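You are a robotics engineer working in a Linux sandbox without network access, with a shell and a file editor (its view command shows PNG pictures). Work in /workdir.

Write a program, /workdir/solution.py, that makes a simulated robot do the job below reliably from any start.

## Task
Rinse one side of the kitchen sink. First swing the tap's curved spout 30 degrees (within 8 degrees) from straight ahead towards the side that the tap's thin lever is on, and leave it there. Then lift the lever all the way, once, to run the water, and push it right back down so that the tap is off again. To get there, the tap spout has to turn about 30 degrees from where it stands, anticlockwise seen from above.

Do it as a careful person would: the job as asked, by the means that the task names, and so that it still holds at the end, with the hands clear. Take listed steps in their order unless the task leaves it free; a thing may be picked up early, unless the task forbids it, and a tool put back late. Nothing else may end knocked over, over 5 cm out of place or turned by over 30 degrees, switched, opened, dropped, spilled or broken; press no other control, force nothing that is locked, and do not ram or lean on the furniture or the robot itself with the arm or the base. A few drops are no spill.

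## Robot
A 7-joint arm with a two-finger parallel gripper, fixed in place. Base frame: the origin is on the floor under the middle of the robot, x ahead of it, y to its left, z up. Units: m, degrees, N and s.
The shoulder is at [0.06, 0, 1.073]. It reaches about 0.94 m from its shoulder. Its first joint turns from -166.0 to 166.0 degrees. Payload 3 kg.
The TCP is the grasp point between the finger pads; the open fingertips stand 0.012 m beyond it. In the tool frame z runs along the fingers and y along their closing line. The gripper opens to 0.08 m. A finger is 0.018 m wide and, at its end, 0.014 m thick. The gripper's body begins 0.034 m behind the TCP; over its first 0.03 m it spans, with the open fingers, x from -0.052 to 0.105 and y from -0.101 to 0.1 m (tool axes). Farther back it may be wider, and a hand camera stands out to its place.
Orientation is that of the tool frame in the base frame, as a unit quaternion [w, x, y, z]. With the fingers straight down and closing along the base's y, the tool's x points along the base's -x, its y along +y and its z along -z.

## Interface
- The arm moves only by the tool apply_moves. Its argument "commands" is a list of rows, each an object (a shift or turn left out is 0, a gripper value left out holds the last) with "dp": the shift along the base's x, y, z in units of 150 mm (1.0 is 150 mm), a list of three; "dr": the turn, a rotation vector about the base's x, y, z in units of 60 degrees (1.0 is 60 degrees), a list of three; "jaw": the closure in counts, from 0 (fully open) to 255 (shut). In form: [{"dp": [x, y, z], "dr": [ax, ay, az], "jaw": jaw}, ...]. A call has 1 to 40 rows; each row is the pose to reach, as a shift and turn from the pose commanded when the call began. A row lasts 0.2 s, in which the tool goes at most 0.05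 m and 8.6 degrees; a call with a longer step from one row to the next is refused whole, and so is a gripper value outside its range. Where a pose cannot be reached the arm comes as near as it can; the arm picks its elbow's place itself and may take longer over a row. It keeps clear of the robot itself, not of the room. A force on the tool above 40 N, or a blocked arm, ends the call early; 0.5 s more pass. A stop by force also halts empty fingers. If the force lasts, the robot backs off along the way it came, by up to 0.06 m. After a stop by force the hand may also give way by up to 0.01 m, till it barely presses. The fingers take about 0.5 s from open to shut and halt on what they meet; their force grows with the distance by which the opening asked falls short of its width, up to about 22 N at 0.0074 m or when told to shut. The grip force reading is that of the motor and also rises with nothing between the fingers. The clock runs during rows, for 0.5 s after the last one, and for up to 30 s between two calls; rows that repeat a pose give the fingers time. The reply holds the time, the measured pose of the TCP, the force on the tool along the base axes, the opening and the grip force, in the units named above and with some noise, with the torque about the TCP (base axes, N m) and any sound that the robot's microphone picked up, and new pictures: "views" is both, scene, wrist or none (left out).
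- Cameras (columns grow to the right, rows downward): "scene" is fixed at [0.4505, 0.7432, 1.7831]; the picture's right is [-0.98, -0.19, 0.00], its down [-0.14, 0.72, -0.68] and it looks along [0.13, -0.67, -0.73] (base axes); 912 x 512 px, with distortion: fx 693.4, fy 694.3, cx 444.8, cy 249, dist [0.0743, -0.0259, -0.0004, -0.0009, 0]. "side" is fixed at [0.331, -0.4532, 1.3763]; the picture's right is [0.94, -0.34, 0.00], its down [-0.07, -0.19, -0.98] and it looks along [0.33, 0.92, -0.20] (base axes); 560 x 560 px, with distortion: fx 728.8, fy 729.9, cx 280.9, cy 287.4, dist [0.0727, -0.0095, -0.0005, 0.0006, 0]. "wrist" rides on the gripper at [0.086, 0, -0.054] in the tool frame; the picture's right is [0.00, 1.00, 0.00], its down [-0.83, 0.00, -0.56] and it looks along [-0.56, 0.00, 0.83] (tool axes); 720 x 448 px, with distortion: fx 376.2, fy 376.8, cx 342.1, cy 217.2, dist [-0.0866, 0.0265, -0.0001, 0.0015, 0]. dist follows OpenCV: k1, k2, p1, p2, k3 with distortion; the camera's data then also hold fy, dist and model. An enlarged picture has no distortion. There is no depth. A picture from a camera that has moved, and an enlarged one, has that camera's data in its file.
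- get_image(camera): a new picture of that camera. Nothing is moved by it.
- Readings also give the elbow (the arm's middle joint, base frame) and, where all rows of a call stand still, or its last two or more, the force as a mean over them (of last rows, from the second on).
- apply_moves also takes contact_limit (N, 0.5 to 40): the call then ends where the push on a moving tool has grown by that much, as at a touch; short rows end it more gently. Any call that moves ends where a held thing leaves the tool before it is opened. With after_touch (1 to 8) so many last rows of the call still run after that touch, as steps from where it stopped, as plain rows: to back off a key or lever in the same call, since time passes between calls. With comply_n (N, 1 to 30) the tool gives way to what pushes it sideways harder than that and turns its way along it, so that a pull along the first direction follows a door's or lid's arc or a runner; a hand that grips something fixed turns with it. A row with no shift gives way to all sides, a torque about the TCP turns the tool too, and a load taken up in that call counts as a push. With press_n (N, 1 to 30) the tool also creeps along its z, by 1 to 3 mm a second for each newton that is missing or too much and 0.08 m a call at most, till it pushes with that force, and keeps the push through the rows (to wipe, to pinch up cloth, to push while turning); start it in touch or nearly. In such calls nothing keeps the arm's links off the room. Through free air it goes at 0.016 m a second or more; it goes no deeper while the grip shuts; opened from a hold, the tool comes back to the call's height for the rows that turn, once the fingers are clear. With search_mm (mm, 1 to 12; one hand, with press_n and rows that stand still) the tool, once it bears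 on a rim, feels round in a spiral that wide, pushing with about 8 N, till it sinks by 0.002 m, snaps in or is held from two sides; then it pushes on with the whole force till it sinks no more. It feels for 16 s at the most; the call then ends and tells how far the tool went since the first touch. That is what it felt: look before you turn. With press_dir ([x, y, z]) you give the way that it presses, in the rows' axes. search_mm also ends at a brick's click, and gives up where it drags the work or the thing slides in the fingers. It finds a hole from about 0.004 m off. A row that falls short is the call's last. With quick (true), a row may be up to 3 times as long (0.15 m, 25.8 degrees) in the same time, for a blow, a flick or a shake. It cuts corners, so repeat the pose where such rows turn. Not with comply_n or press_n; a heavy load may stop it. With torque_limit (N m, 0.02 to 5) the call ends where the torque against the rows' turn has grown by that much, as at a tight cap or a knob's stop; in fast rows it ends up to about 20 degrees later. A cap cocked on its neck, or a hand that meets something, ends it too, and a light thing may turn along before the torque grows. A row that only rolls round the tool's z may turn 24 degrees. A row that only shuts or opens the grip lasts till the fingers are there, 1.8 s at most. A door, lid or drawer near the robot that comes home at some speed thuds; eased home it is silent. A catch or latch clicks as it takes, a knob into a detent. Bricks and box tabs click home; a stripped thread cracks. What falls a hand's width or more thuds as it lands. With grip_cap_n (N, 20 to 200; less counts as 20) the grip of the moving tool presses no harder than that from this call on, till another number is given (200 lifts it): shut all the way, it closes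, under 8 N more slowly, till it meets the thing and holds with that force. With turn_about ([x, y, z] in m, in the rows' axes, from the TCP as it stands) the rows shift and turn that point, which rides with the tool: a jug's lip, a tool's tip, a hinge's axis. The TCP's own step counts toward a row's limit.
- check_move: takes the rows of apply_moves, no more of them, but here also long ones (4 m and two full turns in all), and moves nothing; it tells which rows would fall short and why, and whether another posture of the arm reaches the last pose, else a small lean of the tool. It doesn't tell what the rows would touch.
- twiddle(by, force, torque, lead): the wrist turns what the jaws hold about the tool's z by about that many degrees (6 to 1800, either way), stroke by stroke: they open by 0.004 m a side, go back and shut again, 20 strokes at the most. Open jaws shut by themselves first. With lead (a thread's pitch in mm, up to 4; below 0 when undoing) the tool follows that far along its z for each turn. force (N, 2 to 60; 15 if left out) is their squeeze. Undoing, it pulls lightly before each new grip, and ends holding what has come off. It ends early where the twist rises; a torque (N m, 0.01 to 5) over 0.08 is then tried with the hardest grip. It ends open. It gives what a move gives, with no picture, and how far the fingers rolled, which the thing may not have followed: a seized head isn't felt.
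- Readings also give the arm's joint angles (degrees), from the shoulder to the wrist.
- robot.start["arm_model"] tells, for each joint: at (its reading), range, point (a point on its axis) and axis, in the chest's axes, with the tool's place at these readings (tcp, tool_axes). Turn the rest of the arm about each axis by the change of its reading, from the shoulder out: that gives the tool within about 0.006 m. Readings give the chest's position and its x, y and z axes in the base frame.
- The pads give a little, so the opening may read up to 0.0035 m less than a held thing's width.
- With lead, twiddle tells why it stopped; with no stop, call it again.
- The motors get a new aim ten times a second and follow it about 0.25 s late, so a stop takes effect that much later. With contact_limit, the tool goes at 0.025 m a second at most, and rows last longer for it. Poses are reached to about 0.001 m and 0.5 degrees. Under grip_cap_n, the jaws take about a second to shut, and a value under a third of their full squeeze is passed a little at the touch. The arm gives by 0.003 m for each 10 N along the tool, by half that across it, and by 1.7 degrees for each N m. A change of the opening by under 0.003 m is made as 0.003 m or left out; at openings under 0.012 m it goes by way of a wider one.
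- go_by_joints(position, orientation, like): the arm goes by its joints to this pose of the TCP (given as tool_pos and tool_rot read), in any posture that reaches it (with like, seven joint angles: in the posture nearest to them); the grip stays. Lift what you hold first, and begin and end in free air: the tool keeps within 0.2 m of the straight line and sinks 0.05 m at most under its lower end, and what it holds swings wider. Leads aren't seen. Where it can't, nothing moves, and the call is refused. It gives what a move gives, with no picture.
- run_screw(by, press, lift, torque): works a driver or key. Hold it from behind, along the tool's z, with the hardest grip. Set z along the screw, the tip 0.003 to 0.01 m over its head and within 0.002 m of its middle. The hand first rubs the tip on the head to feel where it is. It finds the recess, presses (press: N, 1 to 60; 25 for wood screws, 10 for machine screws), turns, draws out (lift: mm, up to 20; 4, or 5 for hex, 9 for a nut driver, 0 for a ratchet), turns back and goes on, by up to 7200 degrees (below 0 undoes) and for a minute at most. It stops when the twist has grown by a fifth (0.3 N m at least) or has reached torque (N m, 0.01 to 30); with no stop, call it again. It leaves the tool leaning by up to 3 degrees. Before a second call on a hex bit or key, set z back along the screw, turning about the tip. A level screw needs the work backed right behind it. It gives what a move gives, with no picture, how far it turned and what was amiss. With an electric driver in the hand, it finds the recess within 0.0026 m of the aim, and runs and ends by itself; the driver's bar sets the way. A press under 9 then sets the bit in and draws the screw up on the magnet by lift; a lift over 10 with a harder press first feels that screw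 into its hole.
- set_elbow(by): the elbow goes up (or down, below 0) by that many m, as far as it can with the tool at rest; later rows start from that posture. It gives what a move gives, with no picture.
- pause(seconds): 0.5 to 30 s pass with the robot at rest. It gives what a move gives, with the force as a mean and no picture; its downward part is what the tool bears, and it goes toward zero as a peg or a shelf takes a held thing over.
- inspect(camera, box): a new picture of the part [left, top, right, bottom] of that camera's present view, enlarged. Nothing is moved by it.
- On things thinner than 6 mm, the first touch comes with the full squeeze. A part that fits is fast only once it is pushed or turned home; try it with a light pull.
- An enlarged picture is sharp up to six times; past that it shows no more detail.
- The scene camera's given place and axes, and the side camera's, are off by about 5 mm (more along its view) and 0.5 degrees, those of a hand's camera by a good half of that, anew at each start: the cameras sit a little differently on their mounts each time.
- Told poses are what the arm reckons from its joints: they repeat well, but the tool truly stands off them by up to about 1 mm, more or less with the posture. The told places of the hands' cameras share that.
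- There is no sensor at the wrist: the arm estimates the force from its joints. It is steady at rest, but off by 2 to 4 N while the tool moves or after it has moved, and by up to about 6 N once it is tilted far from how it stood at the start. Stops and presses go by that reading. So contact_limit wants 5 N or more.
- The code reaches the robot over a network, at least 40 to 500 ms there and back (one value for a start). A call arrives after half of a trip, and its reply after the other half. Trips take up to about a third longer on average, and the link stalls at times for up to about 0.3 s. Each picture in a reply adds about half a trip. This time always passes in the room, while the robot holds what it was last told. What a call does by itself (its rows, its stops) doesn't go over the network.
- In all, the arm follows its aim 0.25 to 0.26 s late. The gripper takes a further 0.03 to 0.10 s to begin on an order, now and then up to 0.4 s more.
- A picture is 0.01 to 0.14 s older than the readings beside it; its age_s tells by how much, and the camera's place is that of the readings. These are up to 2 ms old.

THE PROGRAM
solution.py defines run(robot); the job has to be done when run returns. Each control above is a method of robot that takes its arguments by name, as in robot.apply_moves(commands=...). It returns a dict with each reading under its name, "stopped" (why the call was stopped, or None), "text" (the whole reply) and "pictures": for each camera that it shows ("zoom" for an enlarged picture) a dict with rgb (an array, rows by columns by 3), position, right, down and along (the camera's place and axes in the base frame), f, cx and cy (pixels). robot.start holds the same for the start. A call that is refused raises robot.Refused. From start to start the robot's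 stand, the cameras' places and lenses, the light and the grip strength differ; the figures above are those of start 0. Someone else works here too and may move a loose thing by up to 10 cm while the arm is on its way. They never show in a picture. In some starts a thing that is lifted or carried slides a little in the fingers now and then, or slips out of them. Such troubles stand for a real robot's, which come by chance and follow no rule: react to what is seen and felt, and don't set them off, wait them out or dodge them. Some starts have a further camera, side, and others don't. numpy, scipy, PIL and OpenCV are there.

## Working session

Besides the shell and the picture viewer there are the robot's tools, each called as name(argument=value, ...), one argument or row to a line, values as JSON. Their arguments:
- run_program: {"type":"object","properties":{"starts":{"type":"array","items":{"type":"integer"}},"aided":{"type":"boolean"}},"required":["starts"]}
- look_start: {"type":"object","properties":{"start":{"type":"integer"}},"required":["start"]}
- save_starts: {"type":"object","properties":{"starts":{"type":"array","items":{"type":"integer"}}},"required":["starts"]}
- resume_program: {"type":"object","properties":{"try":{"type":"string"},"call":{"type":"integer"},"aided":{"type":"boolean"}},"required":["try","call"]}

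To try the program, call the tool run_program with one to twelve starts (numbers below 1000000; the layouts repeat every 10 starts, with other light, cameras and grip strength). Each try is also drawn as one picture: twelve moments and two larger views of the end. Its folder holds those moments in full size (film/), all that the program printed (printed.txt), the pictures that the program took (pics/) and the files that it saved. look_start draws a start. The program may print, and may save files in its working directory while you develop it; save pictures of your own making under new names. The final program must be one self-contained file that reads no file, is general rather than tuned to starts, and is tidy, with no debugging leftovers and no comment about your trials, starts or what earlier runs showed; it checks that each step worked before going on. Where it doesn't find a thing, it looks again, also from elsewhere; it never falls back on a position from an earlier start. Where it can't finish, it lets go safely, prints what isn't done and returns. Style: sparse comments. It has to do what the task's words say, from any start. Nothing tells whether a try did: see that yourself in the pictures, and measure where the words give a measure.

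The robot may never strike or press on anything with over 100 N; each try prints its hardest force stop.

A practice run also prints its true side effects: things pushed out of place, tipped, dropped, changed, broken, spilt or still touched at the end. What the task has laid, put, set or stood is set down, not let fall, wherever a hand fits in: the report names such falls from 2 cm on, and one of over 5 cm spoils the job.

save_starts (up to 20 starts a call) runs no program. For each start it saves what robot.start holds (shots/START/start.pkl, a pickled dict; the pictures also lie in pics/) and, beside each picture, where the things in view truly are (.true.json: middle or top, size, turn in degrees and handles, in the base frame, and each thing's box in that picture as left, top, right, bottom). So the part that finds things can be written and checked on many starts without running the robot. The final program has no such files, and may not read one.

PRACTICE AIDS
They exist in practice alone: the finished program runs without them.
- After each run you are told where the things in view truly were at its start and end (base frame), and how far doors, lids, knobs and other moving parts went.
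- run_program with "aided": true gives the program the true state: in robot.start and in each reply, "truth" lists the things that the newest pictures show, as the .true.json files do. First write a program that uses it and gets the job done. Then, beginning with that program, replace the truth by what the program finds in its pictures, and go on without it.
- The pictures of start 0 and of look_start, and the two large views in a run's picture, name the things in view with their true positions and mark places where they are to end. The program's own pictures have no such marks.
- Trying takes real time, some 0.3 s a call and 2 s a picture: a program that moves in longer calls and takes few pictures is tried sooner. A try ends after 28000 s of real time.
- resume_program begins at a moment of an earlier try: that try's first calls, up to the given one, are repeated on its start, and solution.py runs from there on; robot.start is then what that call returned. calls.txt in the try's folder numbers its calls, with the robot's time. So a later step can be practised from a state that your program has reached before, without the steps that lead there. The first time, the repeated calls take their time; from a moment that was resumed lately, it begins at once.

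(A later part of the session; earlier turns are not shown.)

```bash
cd /workdir && wc -l solution.py && cat solution.py
```

```text
639 solution.py
"""Swing the tap's spout 30 degrees towards the lever, then run the water once.

Tap frame: the origin is on the worktop under the riser, x points to the wall,
y to the left (away from the lever) and z up. Units are m, degrees and N.
"""
import cv2
import numpy as np
from scipy.ndimage import gaussian_filter1d, maximum_filter, uniform_filter1d
from scipy.optimize import least_squares
from scipy.spatial.transform import Rotation

SWING_GOAL, SWING_SLACK, FULL_LIFT = 30.0, 3.0, 40.0

# The shape of the sink and the tap.
WORKTOP = 0.91
RIM_X, RIM_Y = (-0.459, 0.051), 0.269
TUBE, BEND, BEND_Z, OUTLET_Z = 0.0114, 0.095, 0.2555, 0.206
HUB = np.array([0.0, -0.0593, 0.051])
ROD, ROD_LEAN, ROD_LENGTH = 0.0053, 0.066, 0.104
RIM, BODY, SPOUT, LEVER = PARTS = range(4)

# The hand.
CAMERA_AT, CAMERA_TILT = np.array([0.086, 0.0, -0.054]), 34.0
SHUT_TIPS = np.array([0.009, 0.014])
OPEN, SHUT = 0, 255

# Where the hand camera stands, and the point that it looks at.
FRONT_RIGHT = [-0.40, -0.18, 0.31], [-0.04, 0.0, 0.16]
FRONT_LEFT = [-0.40, 0.16, 0.31], [-0.04, 0.0, 0.16]
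FRONT_HIGH = [-0.42, -0.05, 0.38], [-0.06, 0.0, 0.14]
BESIDE = [-0.30, -0.30, 0.25], [-0.06, -0.04, 0.18]

# The side of the lever that the shut fingertips bear on.
BEHIND, BEFORE = 1, -1
# Heading, dip and roll of the hand by lever angle: clear of wall, spout and running water.
STROKE_ATTITUDE = {
    BEHIND: ([0, 24, 40], [[60, 88, 95], [14, 20, 22], [86, 76, 66]]),
    BEFORE: ([0, 40], [[84, 100], [16, 24], [80, 70]]),
}


class Stuck(Exception):
    """A step could not be carried out."""


def turn(axis, degrees):
    return Rotation.from_euler(axis, degrees, degrees=True).as_matrix()


def unit(v):
    return v / np.linalg.norm(v, axis=-1, keepdims=True)


# ---------------------------------------------------------------- seeing

def straight(a, b, count, radius, part):
    a, step = np.array(a, float), np.subtract(b, a) / count
    return [[*(a + (i + 0.5) * step), *step, radius, part] for i in range(count)]


def shape():
    """Short pieces of the sink's rim and the tap's tubes: middle, span, radius, part."""
    (front, back), side, corner = RIM_X, RIM_Y, 0.03
    rows = straight([back, corner - side, 0], [back, side - corner, 0], 12, 0, RIM)
    rows += straight([back - corner, side, 0], [front + corner, side, 0], 12, 0, RIM)
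    rows += straight([front, side - corner, 0], [front, corner - side, 0], 12, 0, RIM)
    rows += straight([front + corner, -side, 0], [back - corner, -side, 0], 12, 0, RIM)
    rows += straight([0, 0, 0.018], [0, 0, 0.066], 3, 0.021, BODY)
    rows += straight([0, -0.028, HUB[2]], [0, -0.068, HUB[2]], 3, 0.015, BODY)
    rows += straight([0, 0, 0.09], [0, 0, BEND_Z], 9, TUBE, BODY)
    bend = [[BEND * (np.cos(a) - 1), 0, BEND_Z + BEND * np.sin(a)] for a in np.linspace(0, np.pi, 19)]
    for a, b in zip(bend, bend[1:]):
        rows += straight(a, b, 1, TUBE, SPOUT)
    collar = [-2 * BEND, 0, OUTLET_Z + 0.017]
    rows += straight(bend[-1], collar, 3, TUBE, SPOUT)
    rows += straight(collar, [-2 * BEND, 0, OUTLET_Z + 0.002], 1, 0.013, SPOUT)
    rod = np.array([0, -ROD_LEAN, 1])
    rows += straight(HUB + 0.024 * rod, HUB + ROD_LENGTH * rod, 8, ROD, LEVER)
    rows = np.array(rows)
    return rows[:, :3], rows[:, 3:6], rows[:, 6], rows[:, 7].astype(int)


MIDDLE, SPAN, RADIUS, PART = shape()


def posed(swing, lift):
    middle, span = MIDDLE.copy(), SPAN.copy()
    for part, pivot, rot in ((SPOUT, 0, turn("z", swing)), (LEVER, HUB, turn("y", -lift))):
        own = PART == part
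        middle[own] = (middle[own] - pivot) @ rot.T + pivot
        span[own] = span[own] @ rot.T
    return middle, span


def tool_pose(reading):
    w, x, y, z = reading["tool_rot"]
    return np.array(reading["tool_pos"], float), Rotation.from_quat([x, y, z, w]).as_matrix()


def sample(image, uv):
    flat = uv.reshape(len(uv), -1, 2).astype(np.float32)
    out = cv2.remap(image, flat, None, cv2.INTER_LINEAR, borderMode=cv2.BORDER_REPLICATE)
    return out.reshape(uv.shape[:-1] + image.shape[2:])


class View:
    """One camera's picture out of a reading."""

    def __init__(self, reading, camera):
        self.camera, self.data = camera, reading["pictures"][camera]
        self.axes = np.array([self.data[k] for k in ("right", "down", "along")], float)
        rgb = cv2.GaussianBlur(self.data["rgb"].astype(np.float32), (0, 0), 0.6)
        self.shade = np.log(rgb + 0.15 * rgb.mean() + 1)
        self.wood = (rgb[..., 0] - rgb[..., 2]) / (rgb.sum(axis=2) + 30)
        position, rot = tool_pose(reading)
        fingers = [[0, side * (reading["width"] / 2 + out), z] for side in (-1, 1)
                   for out, z in ((0.007, 0.004), (0.01, -0.008), (0.016, -0.02), (0.019, -0.03))]
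        self.fingers = self.local(position + np.array(fingers) @ rot.T)

    def local(self, points, mount=None):
        local = (points - self.data["position"]) @ self.axes.T
        if mount is not None:
            local = local - mount[:3] + np.cross(local, np.radians(mount[3:]))
        return local

    def pixels(self, local):
        d = self.data
        depth = np.maximum(local[..., 2], 1e-3)
        x, y = (np.clip(local[..., k] / depth, -1.4, 1.4) for k in (0, 1))
        k1, k2, p1, p2, k3 = d.get("dist", np.zeros(5))
        r2 = x * x + y * y
        gain = 1 + r2 * (k1 + r2 * (k2 + r2 * k3))
        u = x * gain + 2 * p1 * x * y + p2 * (r2 + 2 * x * x)
        v = y * gain + 2 * p2 * x * y + p1 * (r2 + 2 * y * y)
        return np.stack([d["cx"] + d["f"] * u, d["cy"] + d.get("fy", d["f"]) * v], axis=-1)

    def shows(self, local):
        uv, size = self.pixels(local), np.array(self.wood.shape[::-1])
        return (local[..., 2] > 0.03) & np.all((uv > 3) & (uv < size - 4), axis=-1)

    def in_sight(self, local, span):
        """Which pieces lie in the picture, neither end-on nor hidden by the tap or a finger."""
        sight = unit(local)
        across = np.cross(span, sight)
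        usable = np.linalg.norm(across, axis=1) > 0.4 * np.linalg.norm(span, axis=1)
        flank = unit(across) * RADIUS[:, None]
        usable &= self.shows(local + flank) & self.shows(local - flank)
        solids = np.vstack([local[RADIUS > 0], self.fingers])
        size = np.r_[1.1 * RADIUS[RADIUS > 0], np.full(len(self.fingers), 0.011)]
        depth, distance = sight @ solids.T, np.linalg.norm(local, axis=1)[:, None]
        miss = np.sqrt(np.maximum(np.sum(solids ** 2, axis=1) - depth ** 2, 0))
        covers = miss < size + 0.7 * RADIUS[:, None] * depth / distance
        return usable & ~np.any(covers & (depth > 0) & (depth < distance - 0.03), axis=1)

    def evidence(self, local, span, radius, reach):
        """How well each piece's outline fits the picture when shifted sideways by up to reach steps."""
        uv = self.pixels(local)
        along = self.pixels(local + span / 2) - self.pixels(local - span / 2)
        normal = unit(along[:, ::-1] * [-1, 1])
        across = unit(np.cross(span, local))
        scale = np.sum((self.pixels(local + 1e-3 * across) - uv) * normal, axis=1) / 1e-3
        normal, scale = normal * np.sign(scale)[:, None], np.abs(scale)
        step = np.maximum(0.7, 0.0003 * scale)
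        offsets = np.arange(-reach - 9, reach + 10) * step[:, None]
        strip = uv[:, None, None] + np.linspace(-0.5, 0.5, 11)[:, None, None] * along[:, None, None]

        def slopes(image, shift):
            grid = strip + (shift[:, None] + offsets)[:, None, :, None] * normal[:, None, None]
            return np.gradient(sample(image, grid).mean(axis=1), axis=1)

        # Chrome is full of edges, so a flank counts only with calm ground outside it.
        tube = 0
        for side in (-1, 1):
            edge = np.linalg.norm(slopes(self.shade, side * radius * scale), axis=2)
            edge = edge / (edge + 0.03)
            tube = tube + (edge - np.roll(uniform_filter1d(edge, 5, axis=1), -side * 6, axis=1)) / 2
        rim = np.tanh(-slopes(self.wood, 0 * radius) / 0.02)
        fit = gaussian_filter1d(np.where(radius[:, None] > 0, tube, rim), 0.8, axis=1)
        return uv, normal, step, fit[:, 8:-8]


def sink_candidates(views, count=6, cell=0.01):
    """Likely places and headings of the tap, from the wood around the steel rim seen from above."""
    ticks = np.arange(-1.5, 1.5, cell)
    x, y = np.meshgrid(ticks, ticks)
    plane = np.dstack([x, y, np.full_like(x, WORKTOP)])
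    slope, cover = 0, 0
    for view in views:
        local = view.local(plane)
        seen = cv2.erode(view.shows(local).astype(np.float32), np.ones((3, 3)))
        top = sample(cv2.GaussianBlur(view.wood, (0, 0), 1.5), view.pixels(local))
        grad = np.array(np.gradient(top)[::-1])
        slope, cover = slope + grad / np.maximum(np.hypot(*grad) / 0.05, 1) * seen, cover + seen
    slope = [cv2.GaussianBlur(s / np.sqrt(np.maximum(cover, 1)), (0, 0), 1.2) for s in slope]

    rim = PART == RIM
    points = (MIDDLE[rim, None] + SPAN[rim, None] * np.linspace(-0.4, 0.4, 5)[:, None]).reshape(-1, 3)
    outward = np.repeat(unit(np.cross(SPAN[rim], [0, 0, 1])), 5, axis=0)
    size = int(np.linalg.norm(points, axis=1).max() / cell) + 1
    headings, scores = np.arange(-180, 180, 3), []
    for heading in headings:
        rot = turn("z", heading)
        col, row = (np.rint(points @ rot.T / cell).astype(int) + size).T[:2]
        sides = []
        for axis in (0, 1):
            kernel = np.zeros((2 * size + 1,) * 2, np.float32)
            np.add.at(kernel, (row, col), outward[:, axis])
            image = np.float32(slope[0] * rot[0, axis] + slope[1] * rot[1, axis])
            sides.append(cv2.filter2D(image, -1, kernel, borderType=cv2.BORDER_CONSTANT).clip(0))
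        faces_robot = (x * rot[0, 0] + y * rot[1, 0] > -RIM_X[0]) & (np.hypot(x, y) < 1.2)
        scores.append(np.sqrt(sides[0] * sides[1]) * faces_robot)
    scores = np.array(scores)
    peaks = np.argwhere((scores == maximum_filter(scores, (5, 9, 9), mode="wrap")) & (scores > 0))
    peaks = peaks[np.argsort(-scores[tuple(peaks.T)])[:count]]
    return [[ticks[c], ticks[r], WORKTOP, headings[h]] for h, r, c in peaks]


class Tap:
    """The tap's place and angles, fitted to pictures together with the cameras' mounting errors."""

    def __init__(self, place):
        self.values, self.priors, self.current = {}, {}, {}
        self.angles, self.marks = {}, {}
        self.expect("place", place, [0.05, 0.05, 0.02, 5])
        self.moved(SPOUT, 0, 10)
        self.moved(LEVER, 0, 3)

    def expect(self, name, value, spread):
        self.values[name] = np.array(value, float, ndmin=1)
        self.priors[name] = self.values[name].copy(), np.array(spread, float, ndmin=1)

    def moved(self, part, angle, spread):
        """Give the part a new unknown angle, for the pictures from now on."""
        self.current[part] = part, len(self.values)
        self.expect(self.current[part], angle, spread)

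    def angle(self, part):
        return float(self.values[self.current[part]][0])

    @property
    def frame(self):
        place = self.values["place"]
        return place[:3], turn("z", place[3])

    def to_base(self, position, rot):
        origin, axes = self.frame
        return origin + axes @ position, axes @ rot

    def from_base(self, position, rot):
        origin, axes = self.frame
        return axes.T @ (position - origin), axes.T @ rot

    def pieces(self, view, values):
        place, mount = values["place"], values[view.camera]
        angles = self.angles.get(view, self.current)
        middle, span = posed(values[angles[SPOUT]][0], values[angles[LEVER]][0])
        rot = turn("z", place[3])
        middle, span = middle @ rot.T + place[:3], span @ rot.T
        local = view.local(middle, mount)
        return local, view.local(middle + span, mount) - local

    def mark(self, view, reach):
        local, span = self.pieces(view, self.values)
        index = np.flatnonzero(view.in_sight(local, span))
        self.marks.pop(view, None)
        if not len(index):
            return
        uv, normal, step, fit = view.evidence(local[index], span[index], RADIUS[index], reach)
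        offsets = np.arange(-reach, reach + 1)
        best = np.argmax(fit[:, 1:-1] - 0.1 * (offsets / reach) ** 2, axis=1)
        left, peak, right = (fit[np.arange(len(index)), best + k] for k in range(3))
        fine = (right - left) / (2 * np.maximum(2 * peak - left - right, 1e-6))
        shift = (offsets[best] + np.clip(fine, -0.5, 0.5)) * step
        weight = np.clip((peak - 0.1) / 0.3, 0, 1) * np.where(PART[index] == RIM, 0.5, 1)
        self.marks[view] = index, uv + normal * shift[:, None], normal / step[:, None], weight

    def misfit(self, view, values):
        index, uv, normal, _ = self.marks[view]
        return np.sum((view.pixels(self.pieces(view, values)[0][index]) - uv) * normal, axis=1)

    def solve(self, tolerance):
        names = list(self.values)
        cuts = np.cumsum([len(self.values[n]) for n in names])[:-1]
        mean, spread = (np.concatenate([self.priors[n][k] for n in names]) for k in (0, 1))

        def unpack(z):
            return dict(zip(names, np.split(mean + z * spread, cuts)))

        def residuals(z):
            values, out = unpack(z), [z]
            for view, (*_, weight) in self.marks.items():
                miss = self.misfit(view, values) / tolerance
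                out.append(weight * np.sign(miss) * np.sqrt(np.log1p(miss ** 2)))
            return np.concatenate(out)

        start = (np.concatenate([self.values[n] for n in names]) - mean) / spread
        self.values = unpack(least_squares(residuals, start, max_nfev=12, xtol=1e-3, ftol=1e-3).x)

    def add(self, views, reaches=(12, 6, 4)):
        for view in views:
            self.angles[view] = dict(self.current)
            if view.camera not in self.values:
                spread = np.array([0.005, 0.005, 0.01, 0.5, 0.5, 0.5])
                self.expect(view.camera, np.zeros(6), spread * (0.55 if view.camera == "wrist" else 1))
        for reach in reaches:
            for view in self.angles:
                self.mark(view, reach if view in views else 4)
            self.solve(max(1.0, reach / 6))

    def support(self, views, part):
        """How many pieces of a part the views bear out, and how many they have in sight."""
        good = seen = 0
        for view in views:
            if view in self.marks:
                index, _, _, weight = self.marks[view]
                own = PART[index] == part
                good += np.sum(own & (weight > 0.25) & (np.abs(self.misfit(view, self.values)) < 2.5))
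                seen += np.sum(own)
        return good, seen

    def borne_out(self, views, parts):
        counts = [self.support(views, part) for part in parts]
        return all(good >= max(4, 0.6 * seen) for good, seen in counts)

    def measure(self, view, part, angles):
        """The part's angle in a new picture, searched over its whole range; None if it isn't seen."""
        scores = []
        for angle in angles:
            local, span = self.pieces(view, {**self.values, self.current[part]: [angle]})
            own = view.in_sight(local, span) & (PART == part)
            fit = view.evidence(local[own], span[own], RADIUS[own], 3)[3] if own.any() else np.zeros((1, 1))
            scores.append(fit.max(axis=1).sum() / max(own.sum(), 4))
        before = self.angle(part)
        self.moved(part, angles[np.argmax(scores)], 2)
        self.add([view], (6, 4))
        if self.borne_out([view], [part]):
            return self.angle(part)
        del self.angles[view]
        self.marks.pop(view, None)
        self.moved(part, before, 10)
        return None


def find_tap(views):
    """The best-supported tap in these views, or None."""
    best, most = None, 0
    for place in sink_candidates(views):
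        tap = Tap(place)
        tap.add(views, (16, 8, 4))
        clear = [view for view in views if tap.borne_out([view], (BODY, SPOUT))]
        count = sum(tap.support(views, part)[0] for part in PARTS)
        if clear and tap.borne_out(clear, [RIM]) and count > most:
            best, most = tap, count
    return best


# ---------------------------------------------------------------- moving

def between(start, end, step, degrees):
    """Evenly spaced poses after start, up to end."""
    shift = end[0] - start[0]
    twist = Rotation.from_matrix(end[1] @ start[1].T).as_rotvec()
    count = int(max(np.linalg.norm(shift) / step, np.degrees(np.linalg.norm(twist)) / degrees)) + 1
    return [(start[0] + shift * k, Rotation.from_rotvec(twist * k).as_matrix() @ start[1])
            for k in np.arange(1, count + 1) / count]


class Arm:
    """Moves to poses given in the base frame and keeps the newest reading."""

    def __init__(self, robot):
        self.robot, self.reading = robot, robot.start
        self.aim = self.pose

    @property
    def pose(self):
        return tool_pose(self.reading)

    def took(self, reading, goal):
        self.reading = reading
        arrived = not reading["stopped"] and np.linalg.norm(self.pose[0] - goal[0]) < 0.015
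        self.aim = goal if arrived else self.pose
        return arrived

    def follow(self, poses, step=0.03, jaw=None, hold=0, **options):
        """Go through the poses in straight lines; False if the arm was stopped or fell short."""
        path = [self.aim]
        for pose in poses:
            path += between(path[-1], pose, step, 6)
        path = path[1:] + path[-1:] * hold
        for first in range(0, len(path), 40):
            part = path[first:first + 40]
            rows = [{"dp": ((position - self.aim[0]) / 0.15).tolist(),
                     "dr": (Rotation.from_matrix(rot @ self.aim[1].T).as_rotvec(degrees=True) / 60).tolist(),
                     **({} if jaw is None else {"jaw": jaw})} for position, rot in part]
            if not self.took(self.robot.apply_moves(commands=rows, **options), part[-1]):
                return False
        return True

    def grip(self, jaw):
        self.follow([self.aim], jaw=jaw, hold=2)
        return self.reading["width"]

    def travel(self, goal):
        """Go through free air in short legs, keeping the elbow up, over the line to the wrist."""
        shoulder = np.add(self.reading["chest position"], self.robot.start["arm_model"]["point"][0])
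        for position, rot in between(self.aim, goal, 0.12, 25):
            wrist = position - 0.2 * rot[:, 2] - shoulder
            like = [float(a) for a in self.reading["joint angles"]]
            like[0], like[2] = float(np.degrees(np.arctan2(wrist[1], wrist[0]))), 0.0
            x, y, z, w = Rotation.from_matrix(rot).as_quat().tolist()
            try:
                reading = self.robot.go_by_joints(position=position.tolist(), orientation=[w, x, y, z], like=like)
                arrived = self.took(reading, (position, rot))
            except self.robot.Refused:
                arrived = self.follow([(position, rot)])
            if not arrived:
                raise Stuck("the arm was held up on its way")

    def look(self, camera="wrist"):
        return View(self.robot.get_image(camera=camera), camera)


def attitude(heading, dip, roll=0):
    """The fingers point along heading and dip below the level; unrolled, the camera hangs below them."""
    return turn("z", heading) @ turn("y", 90 + dip) @ turn("z", roll)


def viewpoint(eye, target):
    x, y, z = unit(np.subtract(target, eye))
    rot = attitude(np.degrees(np.arctan2(y, x)), CAMERA_TILT - np.degrees(np.arcsin(z)))
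    return eye - rot @ CAMERA_AT, rot


def at_spout(swing, back=0.0, dip=40):
    """The grip across the front of the spout's bend."""
    rot = attitude(swing, dip)
    centre = turn("z", swing) @ [-BEND, 0, BEND_Z]
    return centre - (BEND + back) * rot[:, 2], rot


def lever_tangent(lift):
    return turn("y", -lift) @ [-1, 0, 0]


def at_lever(lift, side, gap=0.0, back=0.0):
    """The flank of the shut fingertips against the lever, near its end."""
    lifts, angles = STROKE_ATTITUDE[side]
    rot = attitude(*(np.interp(lift, lifts, values) for values in angles))
    rod = turn("y", -lift) @ [0, -ROD_LEAN, 1]
    normal = unit(np.cross(rod, rot[:, 2]))
    normal *= np.sign(normal @ lever_tangent(lift))
    offset = np.abs(normal @ rot)[:2] @ SHUT_TIPS + ROD + gap
    return HUB + 0.087 * rod - side * offset * normal - back * rot[:, 2], rot


def near_lever():
    rot = attitude(64, 26, 86)
    return at_lever(0, BEHIND)[0] - 0.14 * rot[:, 2], rot


# ---------------------------------------------------------------- the job

class Job:
    GAP, BACK = 0.008, 0.045

    def __init__(self, robot):
        self.arm, self.tap = Arm(robot), None
        self.left = ["swinging the spout", "running the water"]
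        self.water_on = False

    def travel(self, pose):
        self.arm.travel(self.tap.to_base(*pose))

    def follow(self, poses, **options):
        return self.arm.follow([self.tap.to_base(*pose) for pose in poses], **options)

    def move(self, poses, **options):
        if not self.follow(poses, **options):
            raise Stuck("the hand was held up near the tap")

    def view_from(self, station):
        self.travel(viewpoint(*station))
        return self.arm.look()

    def draw_back(self, distance):
        position, rot = self.arm.aim
        self.arm.follow([(position - distance * rot[:, 2], rot)], step=0.015)

    def surveys(self):
        """Sets of views: those of the start, then new ones with the hand drawn in and looking round."""
        start = self.arm.robot.start
        yield [View(start, camera) for camera in start["pictures"]]
        x, y, _ = self.arm.pose[0]
        first = np.degrees(np.arctan2(y, x))
        for heading in first + np.array([0, 30, 60, 30, 0, -30, -60]):
            self.arm.travel((turn("z", heading) @ [0.38, 0, 1.33], attitude(heading, 68)))
            yield [self.arm.look(camera) for camera in start["pictures"]]

    def locate(self):
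        for views in self.surveys():
            rough = find_tap(views)
            if rough is None:
                continue
            self.tap = Tap(rough.values["place"])
            self.tap.moved(SPOUT, rough.angle(SPOUT), 10)
            position, rot = self.tap.from_base(*self.arm.aim)
            if position[0] > -0.36:
                self.move([(np.array([-0.36, *position[1:]]), rot)])
            views = []
            for stations in ((FRONT_RIGHT, FRONT_LEFT), (FRONT_HIGH,)):
                views += [self.view_from(station) for station in stations]
                self.tap.add(views, (40, 24, 12, 6, 4))
                if self.tap.borne_out(views, PARTS):
                    return
        raise Stuck("the tap was not found")

    def spout_angle(self):
        for station in (BESIDE, FRONT_RIGHT, FRONT_HIGH):
            angle = self.tap.measure(self.view_from(station), SPOUT, np.arange(-20, 65, 0.5))
            if angle is not None:
                return angle
        raise Stuck("the spout can't be made out")

    def turn_spout(self):
        self.travel(at_spout(self.tap.angle(SPOUT), back=0.08))
        self.tap.measure(self.arm.look(), SPOUT, self.tap.angle(SPOUT) + np.arange(-10, 10, 0.5))
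        start = self.tap.angle(SPOUT)
        self.move([at_spout(start, back=0.03)], jaw=OPEN, step=0.02)
        try:
            if self.follow([at_spout(start)], step=0.005, contact_limit=10):
                if abs(self.arm.grip(SHUT) - 2 * TUBE) < 0.005:
                    count = int(abs(SWING_GOAL - start) / 2) + 2
                    self.follow([at_spout(a) for a in np.linspace(start, SWING_GOAL, count)], hold=1)
        finally:
            self.arm.grip(OPEN)
            self.draw_back(0.08)

    def swing_spout(self):
        for _ in range(3):
            self.turn_spout()
            angle = self.spout_angle()
            print(f"spout at {angle:.1f} degrees")
            if abs(angle - SWING_GOAL) < SWING_SLACK:
                self.left.remove("swinging the spout")
                return
            self.travel(viewpoint(*FRONT_RIGHT))
        raise Stuck("the spout did not come to its angle")

    def lever_angle(self):
        """Look at the lever from where the hand is, then from farther back."""
        for distance in (0, 0.025, 0.025):
            if distance:
                self.draw_back(distance)
            angle = self.tap.measure(self.arm.look(), LEVER, np.arange(-4, FULL_LIFT + 5, 0.5))
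            if angle is not None:
                return angle
        return None

    def resistance(self, lift, side):
        return -side * np.dot(self.arm.reading["force"], self.tap.frame[1] @ lever_tangent(lift))

    def press_home(self, start, side):
        """Carry the lever from start to its stop. Gives the last aim, and whether the stop was felt."""
        stop = FULL_LIFT if side == BEHIND else 0
        lift = start + side * max(side * (stop - start) - 4, 0)
        sweep = np.linspace(start, lift, int(abs(lift - start) / 3) + 2)
        if not self.follow([at_lever(a, side) for a in sweep], step=0.005, hold=1):
            return lift, False
        sliding = self.resistance(lift, side)
        for beyond in (0, 2, 3.5, 5, 6.5, 8):
            lift = stop + side * beyond
            if not self.follow([at_lever(lift, side)], step=0.003, hold=1):
                return lift, False
            if self.resistance(lift, side) > sliding + 5:
                return lift, True
        return lift, False

    def stroke(self, start, side):
        """One push on the lever, from one side. Gives whether it ended at its stop, and its angle."""
        self.move([at_lever(start, side, self.GAP, self.BACK)], step=0.02)
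        felt = False
        if self.follow([at_lever(start, side, self.GAP)], step=0.005, contact_limit=10):
            self.water_on = True
            lift, felt = self.press_home(start, side)
            self.follow([at_lever(np.clip(lift, 0, FULL_LIFT), side, self.GAP)], step=0.006)
        self.draw_back(self.BACK)
        stop = FULL_LIFT if side == BEHIND else 0
        angle = self.lever_angle()
        print(f"lever {'not seen' if angle is None else f'at {angle:.1f} degrees'}, stop felt: {felt}")
        if angle is None:
            return felt, stop if felt else start
        return felt and abs(angle - stop) < 3, float(np.clip(angle, 0, FULL_LIFT))

    def drive_lever(self, lift, side, tries):
        for _ in range(tries):
            home, lift = self.stroke(lift, side)
            if home:
                break
        return home, lift

    def run_water(self):
        self.arm.grip(SHUT)
        self.travel(near_lever())
        self.tap.add([self.arm.look()])
        self.move([at_lever(0, BEHIND, self.GAP, self.BACK)], step=0.02)
        view = self.arm.look()
        self.tap.add([view])
        if not self.tap.borne_out([view], [LEVER]) and self.lever_angle() is None:
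            raise Stuck("the lever can't be made out")
        lift = FULL_LIFT
        try:
            lifted, lift = self.drive_lever(max(self.tap.angle(LEVER), 0), BEHIND, 3)
            if lifted:
                self.left.remove("running the water")
        finally:
            if self.water_on:
                self.water_on = not self.drive_lever(lift, BEFORE, 4)[0]
            self.move([near_lever()])
            self.arm.grip(OPEN)

    def confirm(self):
        angle = self.spout_angle()
        print(f"spout left at {angle:.1f} degrees")
        if abs(angle - SWING_GOAL) > 2 * SWING_SLACK:
            self.left.append("leaving the spout at its angle")


def run(robot):
    job = Job(robot)
    try:
        job.locate()
        job.swing_spout()
        job.run_water()
        job.confirm()
    except (Stuck, robot.Refused) as trouble:
        print(f"stopped: {trouble}")
    left = job.left + ["turning the tap off"] * job.water_on
    print("not done: " + ", ".join(left) if left else "done")
```

```bash
cd /workdir && ls dev runs && cat dev/t_fine.py && cat dev/aided1.py
```

```text
dev:
a.png
aided1.py
arm.py
b.png
b_scene.png
b_wrist.png
calib.py
geo.py
m_scene.png
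m_side.png
m_wrist.png
mont.py
opt1.py
opt2.py
opt3.py
opt4.py
sum1.py
t_coarse.py
t_find.py
t_fine.py
t_stage2.py
util.py
vis.py

runs:
002_start0
003_start0
004_start1
004_start14
004_start18
004_start19
004_start2
004_start7
import sys,pickle,time,glob;sys.path.insert(0,'.')
from solution import *
np.set_printoptions(suppress=True,precision=1,linewidth=200)
rng=np.random.default_rng(0)
for f in sorted(glob.glob('runs/004_*/log.pkl')):
    L=pickle.load(open(f,'rb'));o,yaw=L[0][2:];T=np.array([o[0],o[1],.91,yaw])
    P={t:View(r,'wrist') for t,r,_,_ in L if r.get('pictures')}
    tap=Tap(T+rng.normal(size=4)*[.012,.012,.008,1.5]);t0=time.time()
    E=lambda:(tap.values['place']-T)*[1000,1000,1000,1]
    tap.add([P['lookR'],P['lookL']],(40,24,12,6,4));e0=E()
    out=[tap.measure(P['pre'],SPOUT,np.arange(-10,10,.5)),tap.measure(P['lookR2'],SPOUT,np.arange(-20,65,.5))]
    tap.add([P['preL']]);tap.add([P['preL2']]);e1=E();out.append(tap.angle(LEVER))
    t1=time.time()
    for k in('pull20','outL','outL2'): out.append(tap.measure(P[k],LEVER,np.arange(-4,45,.5)))
    t2=time.time()
    out.append(tap.measure(P['lookR3'],SPOUT,np.arange(-20,65,.5)))
    print(e0,e1,[a and round(a,1) for a in out],*['%d/%d'%tap.support([P[k]],LEVER) for k in('outL','outL2')],f'{(t2-t1)/3:.1f}s')
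import numpy as np, pickle
from scipy.spatial.transform import Rotation as Rot
def Rz(a): return Rot.from_euler('z',a,degrees=True).as_matrix()
def Ry(a): return Rot.from_euler('y',a,degrees=True).as_matrix()
def toolR(psi,th,ro=0): return Rz(psi)@Ry(th+90)@Rz(ro)
def pose(r):
    w,x,y,z=r['tool_rot']
    return np.array(r['tool_pos']),Rot.from_quat([x,y,z,w]).as_matrix()
def run(robot):
    T={t['name']:t for t in robot.start['truth']}
    o=np.array(T['tap spout']['pivot']);o[2]=0
    ax=T['tap lever']['axis']; yaw=np.degrees(np.arctan2(ax[1],ax[0]))+90
    K=Rz(yaw)
    st={'r':robot.start,'cmd':pose(robot.start)}; log=[]
    def go(tag,poses,step=.035,turn=7,jaw=None,hold=0,**k):
        p0,R0=st['cmd']; pa,Ra=p0,R0; rows=[]
        for p,R in poses:
            p=o+K@np.array(p);R=K@R
            rv=Rot.from_matrix(R@Ra.T).as_rotvec()
            n=int(max(np.linalg.norm(p-pa)/step,np.degrees(np.linalg.norm(rv))/turn))+1
            for i in range(1,n+1):
                Ri=Rot.from_rotvec(rv*i/n).as_matrix()@Ra
                row={'dp':list((pa+(p-pa)*i/n-p0)/.15),'dr':list(Rot.from_matrix(Ri@R0.T).as_rotvec(degrees=True)/60)}
                if jaw is not None: row['jaw']=jaw
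                rows.append(row)
            pa,Ra=p,R
        rows+=[rows[-1]]*hold
        r=st['r']=robot.apply_moves(commands=rows,**k)
        st['cmd']=pose(r) if r['stopped'] else (pa,Ra)
        p,R=pose(r)
        tr={t['name']:t['now'] for t in r.get('truth',[]) if 'now' in t}
        print(tag,'t',r['time'],'p',np.round((p-o)@K,4),'err',np.round((p-pa)@K*1000,1),round(np.degrees(Rot.from_matrix(R@Ra.T).magnitude()),1),'F',np.round(np.array(r['force'])@K,1),'w',r['width'],r['joint angles'],r['stopped'],tr if 'views' in k else '')
        if r['stopped']: print(r['text'])
        log.append((tag,r,o,yaw))
        return r
    def look(c,t):
        a=np.array(t)-c
        R=toolR(np.degrees(np.arctan2(a[1],a[0])),34.2-np.degrees(np.arcsin(a[2]/np.linalg.norm(a))))
        return np.array(c)-R@[.086,0,-.054],R
    def via(tag,tgt,n=3,**k):
        p0,R0=st['cmd'];p0=(p0-o)@K;R0=K.T@R0
        rv=Rot.from_matrix(tgt[1]@R0.T).as_rotvec()
        for i in range(1,n):
            go(tag+'~',[(p0+(tgt[0]-p0)*i/n,Rot.from_rotvec(rv*i/n).as_matrix()@R0)],jaw=k.get('jaw'))
        return go(tag,[tgt],**k)
    p,R=pose(robot.start);p=(p-o)@K;R=K.T@R
    go('back',[([min(p[0],-.36),p[1],p[2]],R)])
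    via('lookR',look([-.40,-.18,1.22],[-.04,0,1.07]),views='wrist')
    via('lookL',look([-.40,.16,1.22],[-.04,0,1.07]),views='wrist')
    def spout(a,back=0):
        R=toolR(a,40)
        return np.array([0,0,1.171])+Rz(a)@[-.095-.095*np.cos(np.radians(40)),0,.095*np.sin(np.radians(40))]-R[:,2]*back,R
    via('pre',spout(0,.08),views='wrist')
    go('in',[spout(0)],step=.015)
    go('grip',[spout(0)],jaw=255,hold=2)
    go('swing',[spout(b) for b in np.linspace(2,30,15)])
    go('open',[spout(30)],jaw=0,hold=2)
    go('out',[spout(30,.08)],step=.02,views='wrist')
    via('lookR2',look([-.30,-.30,1.22],[-.06,-.04,1.07]),views='wrist')
    def lever(al,side,ori,gap=0,back=0,r=.088):
        R=toolR(*ori)
        rod=np.array([-np.sin(np.radians(al)),0,np.cos(np.radians(al))]); mot=np.array([-rod[2],0,rod[0]])
        n=np.cross(rod,R[:,2]); n/=np.linalg.norm(n)*np.sign(n@mot)
        nt=n@R; off=abs(nt[0])*.009+abs(nt[1])*.014+.005+gap
        return np.array([0,-.065,.962])+r*rod-side*n*off+R[:,2]*(-back),R
    def ori(al): return [np.interp(al,[0,24,40],v) for v in([60,88,95],[14,20,22],[86,76,66])]
    via('preL',lever(0,1,[64,28,86],back=.14),views='wrist',jaw=255)
    go('preL2',[lever(0,1,ori(0),gap=.007,back=.045)],views='wrist')
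    go('inL',[lever(0,1,ori(0),gap=.007)],step=.01)
    go('pull0',[lever(0,1,ori(0))],step=.004)
    go('pull20',[lever(al,1,ori(al)) for al in range(2,21,2)],views='wrist')
    go('pull37',[lever(al,1,ori(al)) for al in range(21,38,2)])
    for al in(39,40.5,42,43.5):
        go(f'pull{al}',[lever(al,1,ori(al))],hold=1)
    go('rel',[lever(40,1,ori(40),gap=.007)])
    go('outL',[lever(40,1,ori(40),gap=.007,back=.035)],views='wrist')
    def ori2(al): return [np.interp(al,[0,40],v) for v in([84,100],[16,24],[80,70])]
    go('round',[lever(40,-1,ori2(40),gap=.007,back=.035)])
    go('inL2',[lever(40,-1,ori2(40),gap=.007)])
    go('push40',[lever(40,-1,ori2(40))],step=.004)
    go('push20',[lever(al,-1,ori2(al)) for al in range(38,19,-2)])
    go('push3',[lever(al,-1,ori2(al)) for al in range(19,2,-2)])
    for al in(1,-.5,-2,-3.5):
        go(f'push{al}',[lever(al,-1,ori2(al))],hold=1)
    go('rel',[lever(0,-1,ori2(0),gap=.007)])
    go('outL2',[lever(0,-1,ori2(0),gap=.007,back=.06)],views='wrist')
    via('preL3',lever(0,1,[64,28,86],back=.14))
    via('lookR3',look([-.30,-.30,1.22],[-.06,-.04,1.07]),views='wrist')
    pickle.dump(log,open('log.pkl','wb'))
    print(' '*3000)
```

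run_program(
  starts=[0],
)

```text
start 0: the program crashed; ended at 8 s after 4 calls; force stops 0; side effects: none; picture: runs/005_start0/film.png
truly, at the start (base frame, m): tap spout middle [0.716, 0.35, 1.182], turned to 0.0 degrees (shut 0.0, open 60.0); tap lever middle [0.794, 0.29, 0.982], turned to 0.0 degrees (shut 0.0, open 40.0); tea tin middle [0.713, 0.4, 1.506], turned -87.0 degrees; mug middle [0.714, 0.546, 1.497], turned -92.0 degrees
truly, at the end (base frame, m): tap spout middle [0.716, 0.35, 1.182], turned to 0.0 degrees (shut 0.0, open 60.0); tap lever middle [0.794, 0.29, 0.982], turned to 0.0 degrees (shut 0.0, open 40.0); mug middle [0.713, 0.244, 1.497], turned -91.0 degrees; mug middle [0.714, 0.108, 1.497], turned -86.0 degrees; tea tin middle [0.713, 0.4, 1.506], turned -87.0 degrees; sponge middle [0.384, -0.07, 0.926]; tea tin middle [0.713, -0.045, 1.506], turned -88.0 degrees; lid middle [0.713, 0.4, 1.557], turned -87.0 degrees
truly, parts that move: tap spout turns from 0 (shut) to 60 (open) degrees: 0 at the start, 0 to 0 on the way, 0 at the end; tap lever turns from 0 (shut) to 40 (open) degrees: 0 at the start, 0 to 0 on the way, 0 at the end
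Traceback (most recent call last):
  File "solution.py", line 632, in run
    job.locate()
    ~~~~~~~~~~^^
  File "solution.py", line 512, in locate
    views += [self.view_from(station) for station in stations]
              ~~~~~~~~~~~~~~^^^^^^^^^
  File "solution.py", line 484, in view_from
    return self.arm.look()
           ~~~~~~~~~~~~~^^
  File "solution.py", line 421, in look
    return View(self.robot.get_image(camera=camera), camera)
  File "solution.py", line 115, in __init__
    position, rot = tool_pose(reading)
                    ~~~~~~~~~^^^^^^^^^
  File "solution.py", line 96, in tool_pose
    w, x, y, z = reading["tool_rot"]
                 ~~~~~~~^^^^^^^^^^^^
KeyError: 'tool_rot'
```

```bash
cd /workdir && cp solution.py dev/sol_v1.py && cat > solution.py <<'E'
import numpy as np
def run(robot):
    print('start keys',list(robot.start))
    for c in ('wrist','scene','side'):
        try:
            r=robot.get_image(camera=c)
            print(c,{k:(v if k!='pictures' else {n:{a:(b if a!='rgb' else b.shape) for a,b in p.items()} for n,p in v.items()}) for k,v in r.items()})
        except robot.Refused as e: print(c,'refused',e)
    r=robot.apply_moves(commands=[{'dp':[0,0,0]}],views='both')
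    print({k:(v if k!='pictures' else list(v)) for k,v in r.items()})
    print(robot.start['arm_model'])
E
cat runs/005_start0/calls.txt
```

```text
1 4.6 s go_by_joints
2 6.2 s go_by_joints
3 7.7 s go_by_joints
4 8.1 s get_image
```

run_program(
  starts=[0],
  aided=true,
)

```text
start 0: the program ran to its end; ended at 3 s after 4 calls; force stops 0; side effects: none; picture: runs/006_start0/film.png
truly, at the start (base frame, m): tap spout middle [0.716, 0.35, 1.182], turned to 0.0 degrees (shut 0.0, open 60.0); tap lever middle [0.794, 0.29, 0.982], turned to 0.0 degrees (shut 0.0, open 40.0); tea tin middle [0.713, 0.4, 1.506], turned -87.0 degrees; mug middle [0.714, 0.546, 1.497], turned -92.0 degrees
truly, at the end (base frame, m): tap spout middle [0.716, 0.35, 1.182], turned to 0.0 degrees (shut 0.0, open 60.0); tap lever middle [0.794, 0.29, 0.982], turned to 0.0 degrees (shut 0.0, open 40.0); tea tin middle [0.713, 0.4, 1.506], turned -87.0 degrees; mug middle [0.714, 0.546, 1.497], turned -92.0 degrees
truly, parts that move: tap spout turns from 0 (shut) to 60 (open) degrees: 0 at the start, 0 to 0 on the way, 0 at the end; tap lever turns from 0 (shut) to 40 (open) degrees: 0 at the start, 0 to 0 on the way, 0 at the end
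'radial', 'age_s': 0.094, 'rgb': (560, 560, 3)}}}
{'stopped': None, 'text': "time: 2.6\ntool_pos: [0.3253, 0.4484, 1.3172]\ntool_rot: [0.0, 0.0, 1.0, 0.0]\nforce: [0.0, -0.1, -0.1]\nmean force: [0.02, -0.06, -0.04]\nwrist_torque: [0.01, 0.0, -0.01]\nwidth: 0.0801\ngrasp_force: 0.1\njoint angles: [56.8, -3.5, 2.4, 86.2, 0.2, 97.3, 59.3]\nelbow: [0.091, 0.0541, 1.3929]\njoints allow a turn about the tool's z of: [60.0, -260.0]\nchest position: [0.0002, -0.0, 1.0728]\nchest axes: [[1.0, 0.0, 0.0], [0.0, 1.0, 0.0], [0.0, 0.0, 1.0]]", 'time': 2.6, 'tool_pos': [0.3253, 0.4484, 1.3172], 'tool_rot': [0.0, 0.0, 1.0, 0.0], 'force': [0.0, -0.1, -0.1], 'mean force': [0.02, -0.06, -0.04], 'wrist_torque': [0.01, 0.0, -0.01], 'width': 0.0801, 'grasp_force': 0.1, 'joint angles': [56.8, -3.5, 2.4, 86.2, 0.2, 97.3, 59.3], 'elbow': [0.091, 0.0541, 1.3929], "joints allow a turn about the tool's z of": [60.0, -260.0], 'chest position': [0.0002, -0.0, 1.0728], 'chest axes': [[1.0, 0.0, 0.0], [0.0, 1.0, 0.0], [0.0, 0.0, 1.0]], 'truth': [{'name': 'tap spout', 'centre': [0.716, 0.35, 1.182], 'handles': [[0.604, 0.35, 1.146]], 'moves': 'turns', 'axis': [0.0, 0.0, 1.0], 'pivot': [0.794, 0.35, 1.002], 'now': 0.0, 'shut_open': [0.0, 60.0]}, {'name': 'tap lever', 'centre': [0.794, 0.29, 0.982], 'handles': [[0.794, 0.285, 1.048]], 'moves': 'turns', 'axis': [0.0, -1.0, 0.0], 'pivot': [0.794, 0.304, 0.962], 'now': 0.0, 'shut_open': [0.0, 40.0]}, {'name': 'tea tin', 'centre': [0.713, 0.4, 1.506], 'size': [0.074, 0.074, 0.113], 'yaw': -87.0, 'tilt': 0, 'foot_top_z': [1.45, 1.563]}, {'name': 'mug', 'centre': [0.714, 0.546, 1.497], 'size': [0.116, 0.078, 0.095], 'yaw': -92.0, 'tilt': 0, 'foot_top_z': [1.45, 1.545], 'handles': [[0.712, 0.493, 1.505]]}], 'pictures': ['scene', 'wrist']}
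{'at': [56.85, -3.53, 2.42, 86.23, 0.15, 97.35, 59.31], 'range': [[-164.0, 164.0], [-99.0, 99.0], [-164.0, 164.0], [6.0, 174.0], [-164.0, 164.0], [-33.0, 179.0], [-209.0, 119.0]], 'point': [[0.06, 0.0, 0.0], [0.06, 0.0, 0.0], [0.0493, -0.0163, 0.3154], [0.0914, 0.0545, 0.3205], [0.2804, 0.373, 0.4511], [0.2804, 0.373, 0.4511], [0.3253, 0.4486, 0.3441]], 'axis': [[0.0, 0.0, 1.0], [-0.8372, 0.5469, 0.0], [-0.0337, -0.0516, 0.9981], [-0.8595, 0.5111, -0.0026], [0.5067, 0.8527, 0.1271], [-0.8597, 0.5108, 0.0], [-0.0004, -0.0006, -1.0]], 'slides': [False, False, False, False, False, False, False], 'tcp': [0.3253, 0.4485, 0.2441], 'tool_axes': [[-1.0, 0.0005, 0.0004], [0.0005, 1.0, -0.0006], [-0.0004, -0.0006, -1.0]]}
```

```bash
cd /workdir && head -c 2600 runs/006_start0/printed.txt; cp dev/sol_v1.py solution.py
```

```text
start keys ['stopped', 'text', 'time', 'tool_pos', 'tool_rot', 'force', 'wrist_torque', 'width', 'grasp_force', 'joint angles', 'elbow', 'chest position', 'chest axes', 'truth', 'pictures', 'arm_model']
wrist {'stopped': None, 'text': 'taken', 'taken': '', 'truth': [{'name': 'tap spout', 'centre': [0.716, 0.35, 1.182], 'handles': [[0.604, 0.35, 1.146]], 'moves': 'turns', 'axis': [0.0, 0.0, 1.0], 'pivot': [0.794, 0.35, 1.002], 'now': 0.0, 'shut_open': [0.0, 60.0]}, {'name': 'tap lever', 'centre': [0.794, 0.29, 0.982], 'handles': [[0.794, 0.285, 1.048]], 'moves': 'turns', 'axis': [0.0, -1.0, 0.0], 'pivot': [0.794, 0.304, 0.962], 'now': 0.0, 'shut_open': [0.0, 40.0]}, {'name': 'tea tin', 'centre': [0.713, 0.4, 1.506], 'size': [0.074, 0.074, 0.113], 'yaw': -87.0, 'tilt': 0, 'foot_top_z': [1.45, 1.563]}, {'name': 'mug', 'centre': [0.714, 0.546, 1.497], 'size': [0.116, 0.078, 0.095], 'yaw': -92.0, 'tilt': 0, 'foot_top_z': [1.45, 1.545], 'handles': [[0.712, 0.493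, 1.505]]}], 'pictures': {'wrist': {'position': array([0.2387, 0.4495, 1.3698]), 'right': array([ 4.0e-04,  1.0e+00, -1.4e-03]), 'down': array([8.271e-01, 5.000e-04, 5.621e-01]), 'along': array([ 0.5621, -0.0013, -0.8271]), 'f': 376.2, 'cx': 342.1, 'cy': 217.2, 'fy': 376.8, 'dist': array([-0.0866,  0.0265, -0.0001,  0.0015,  0.    ]), 'model': 'radial', 'age_s': 0.092, 'rgb': (448, 720, 3)}}}
scene {'stopped': None, 'text': 'taken', 'taken': '', 'truth': [{'name': 'tap spout', 'centre': [0.716, 0.35, 1.182], 'handles': [[0.604, 0.35, 1.146]], 'moves': 'turns', 'axis': [0.0, 0.0, 1.0], 'pivot': [0.794, 0.35, 1.002], 'now': 0.0, 'shut_open': [0.0, 60.0]}, {'name': 'tap lever', 'centre': [0.794, 0.29, 0.982], 'handles': [[0.794, 0.285, 1.048]], 'moves': 'turns', 'axis': [0.0, -1.0, 0.0], 'pivot': [0.794, 0.304, 0.962], 'now': 0.0, 'shut_open': [0.0, 40.0]}, {'name': 'tea tin', 'centre': [0.713, 0.4, 1.506], 'size': [0.074, 0.074, 0.113], 'yaw': -87.0, 'tilt': 0, 'foot_top_z': [1.45, 1.563]}, {'name': 'mug', 'centre': [0.714, 0.546, 1.497], 'size': [0.116, 0.078, 0.095], 'yaw': -92.0, 'tilt': 0, 'foot_top_z': [1.45, 1.545], 'handles': [[0.712, 0.493, 1.505]]}], 'pictures': {'scene': {'position': array([0.4505, 0.7432, 1.7831]), 'right': array([-0.9814, -0.1918,  0.    ]), 'down': array([-0.1409,  0.7211, -0.6784]), 'along': array([ 0.1301, -0.6658, -0.7347]), 'f': 693.4, 'cx': 444.8, 'cy': 249.0, 'fy': 694.3, 'dist': array([ 0.0743, -0.0259, -0.0004, -0.0009,  0.    ]), 'model': 'radial', 'age_s': 0.107, 'rgb': (512, 912, 3)}}}
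side {'stopped': None, 'text': 'taken', 'taken': '', 'truth': [{'name': 'tap spo
```

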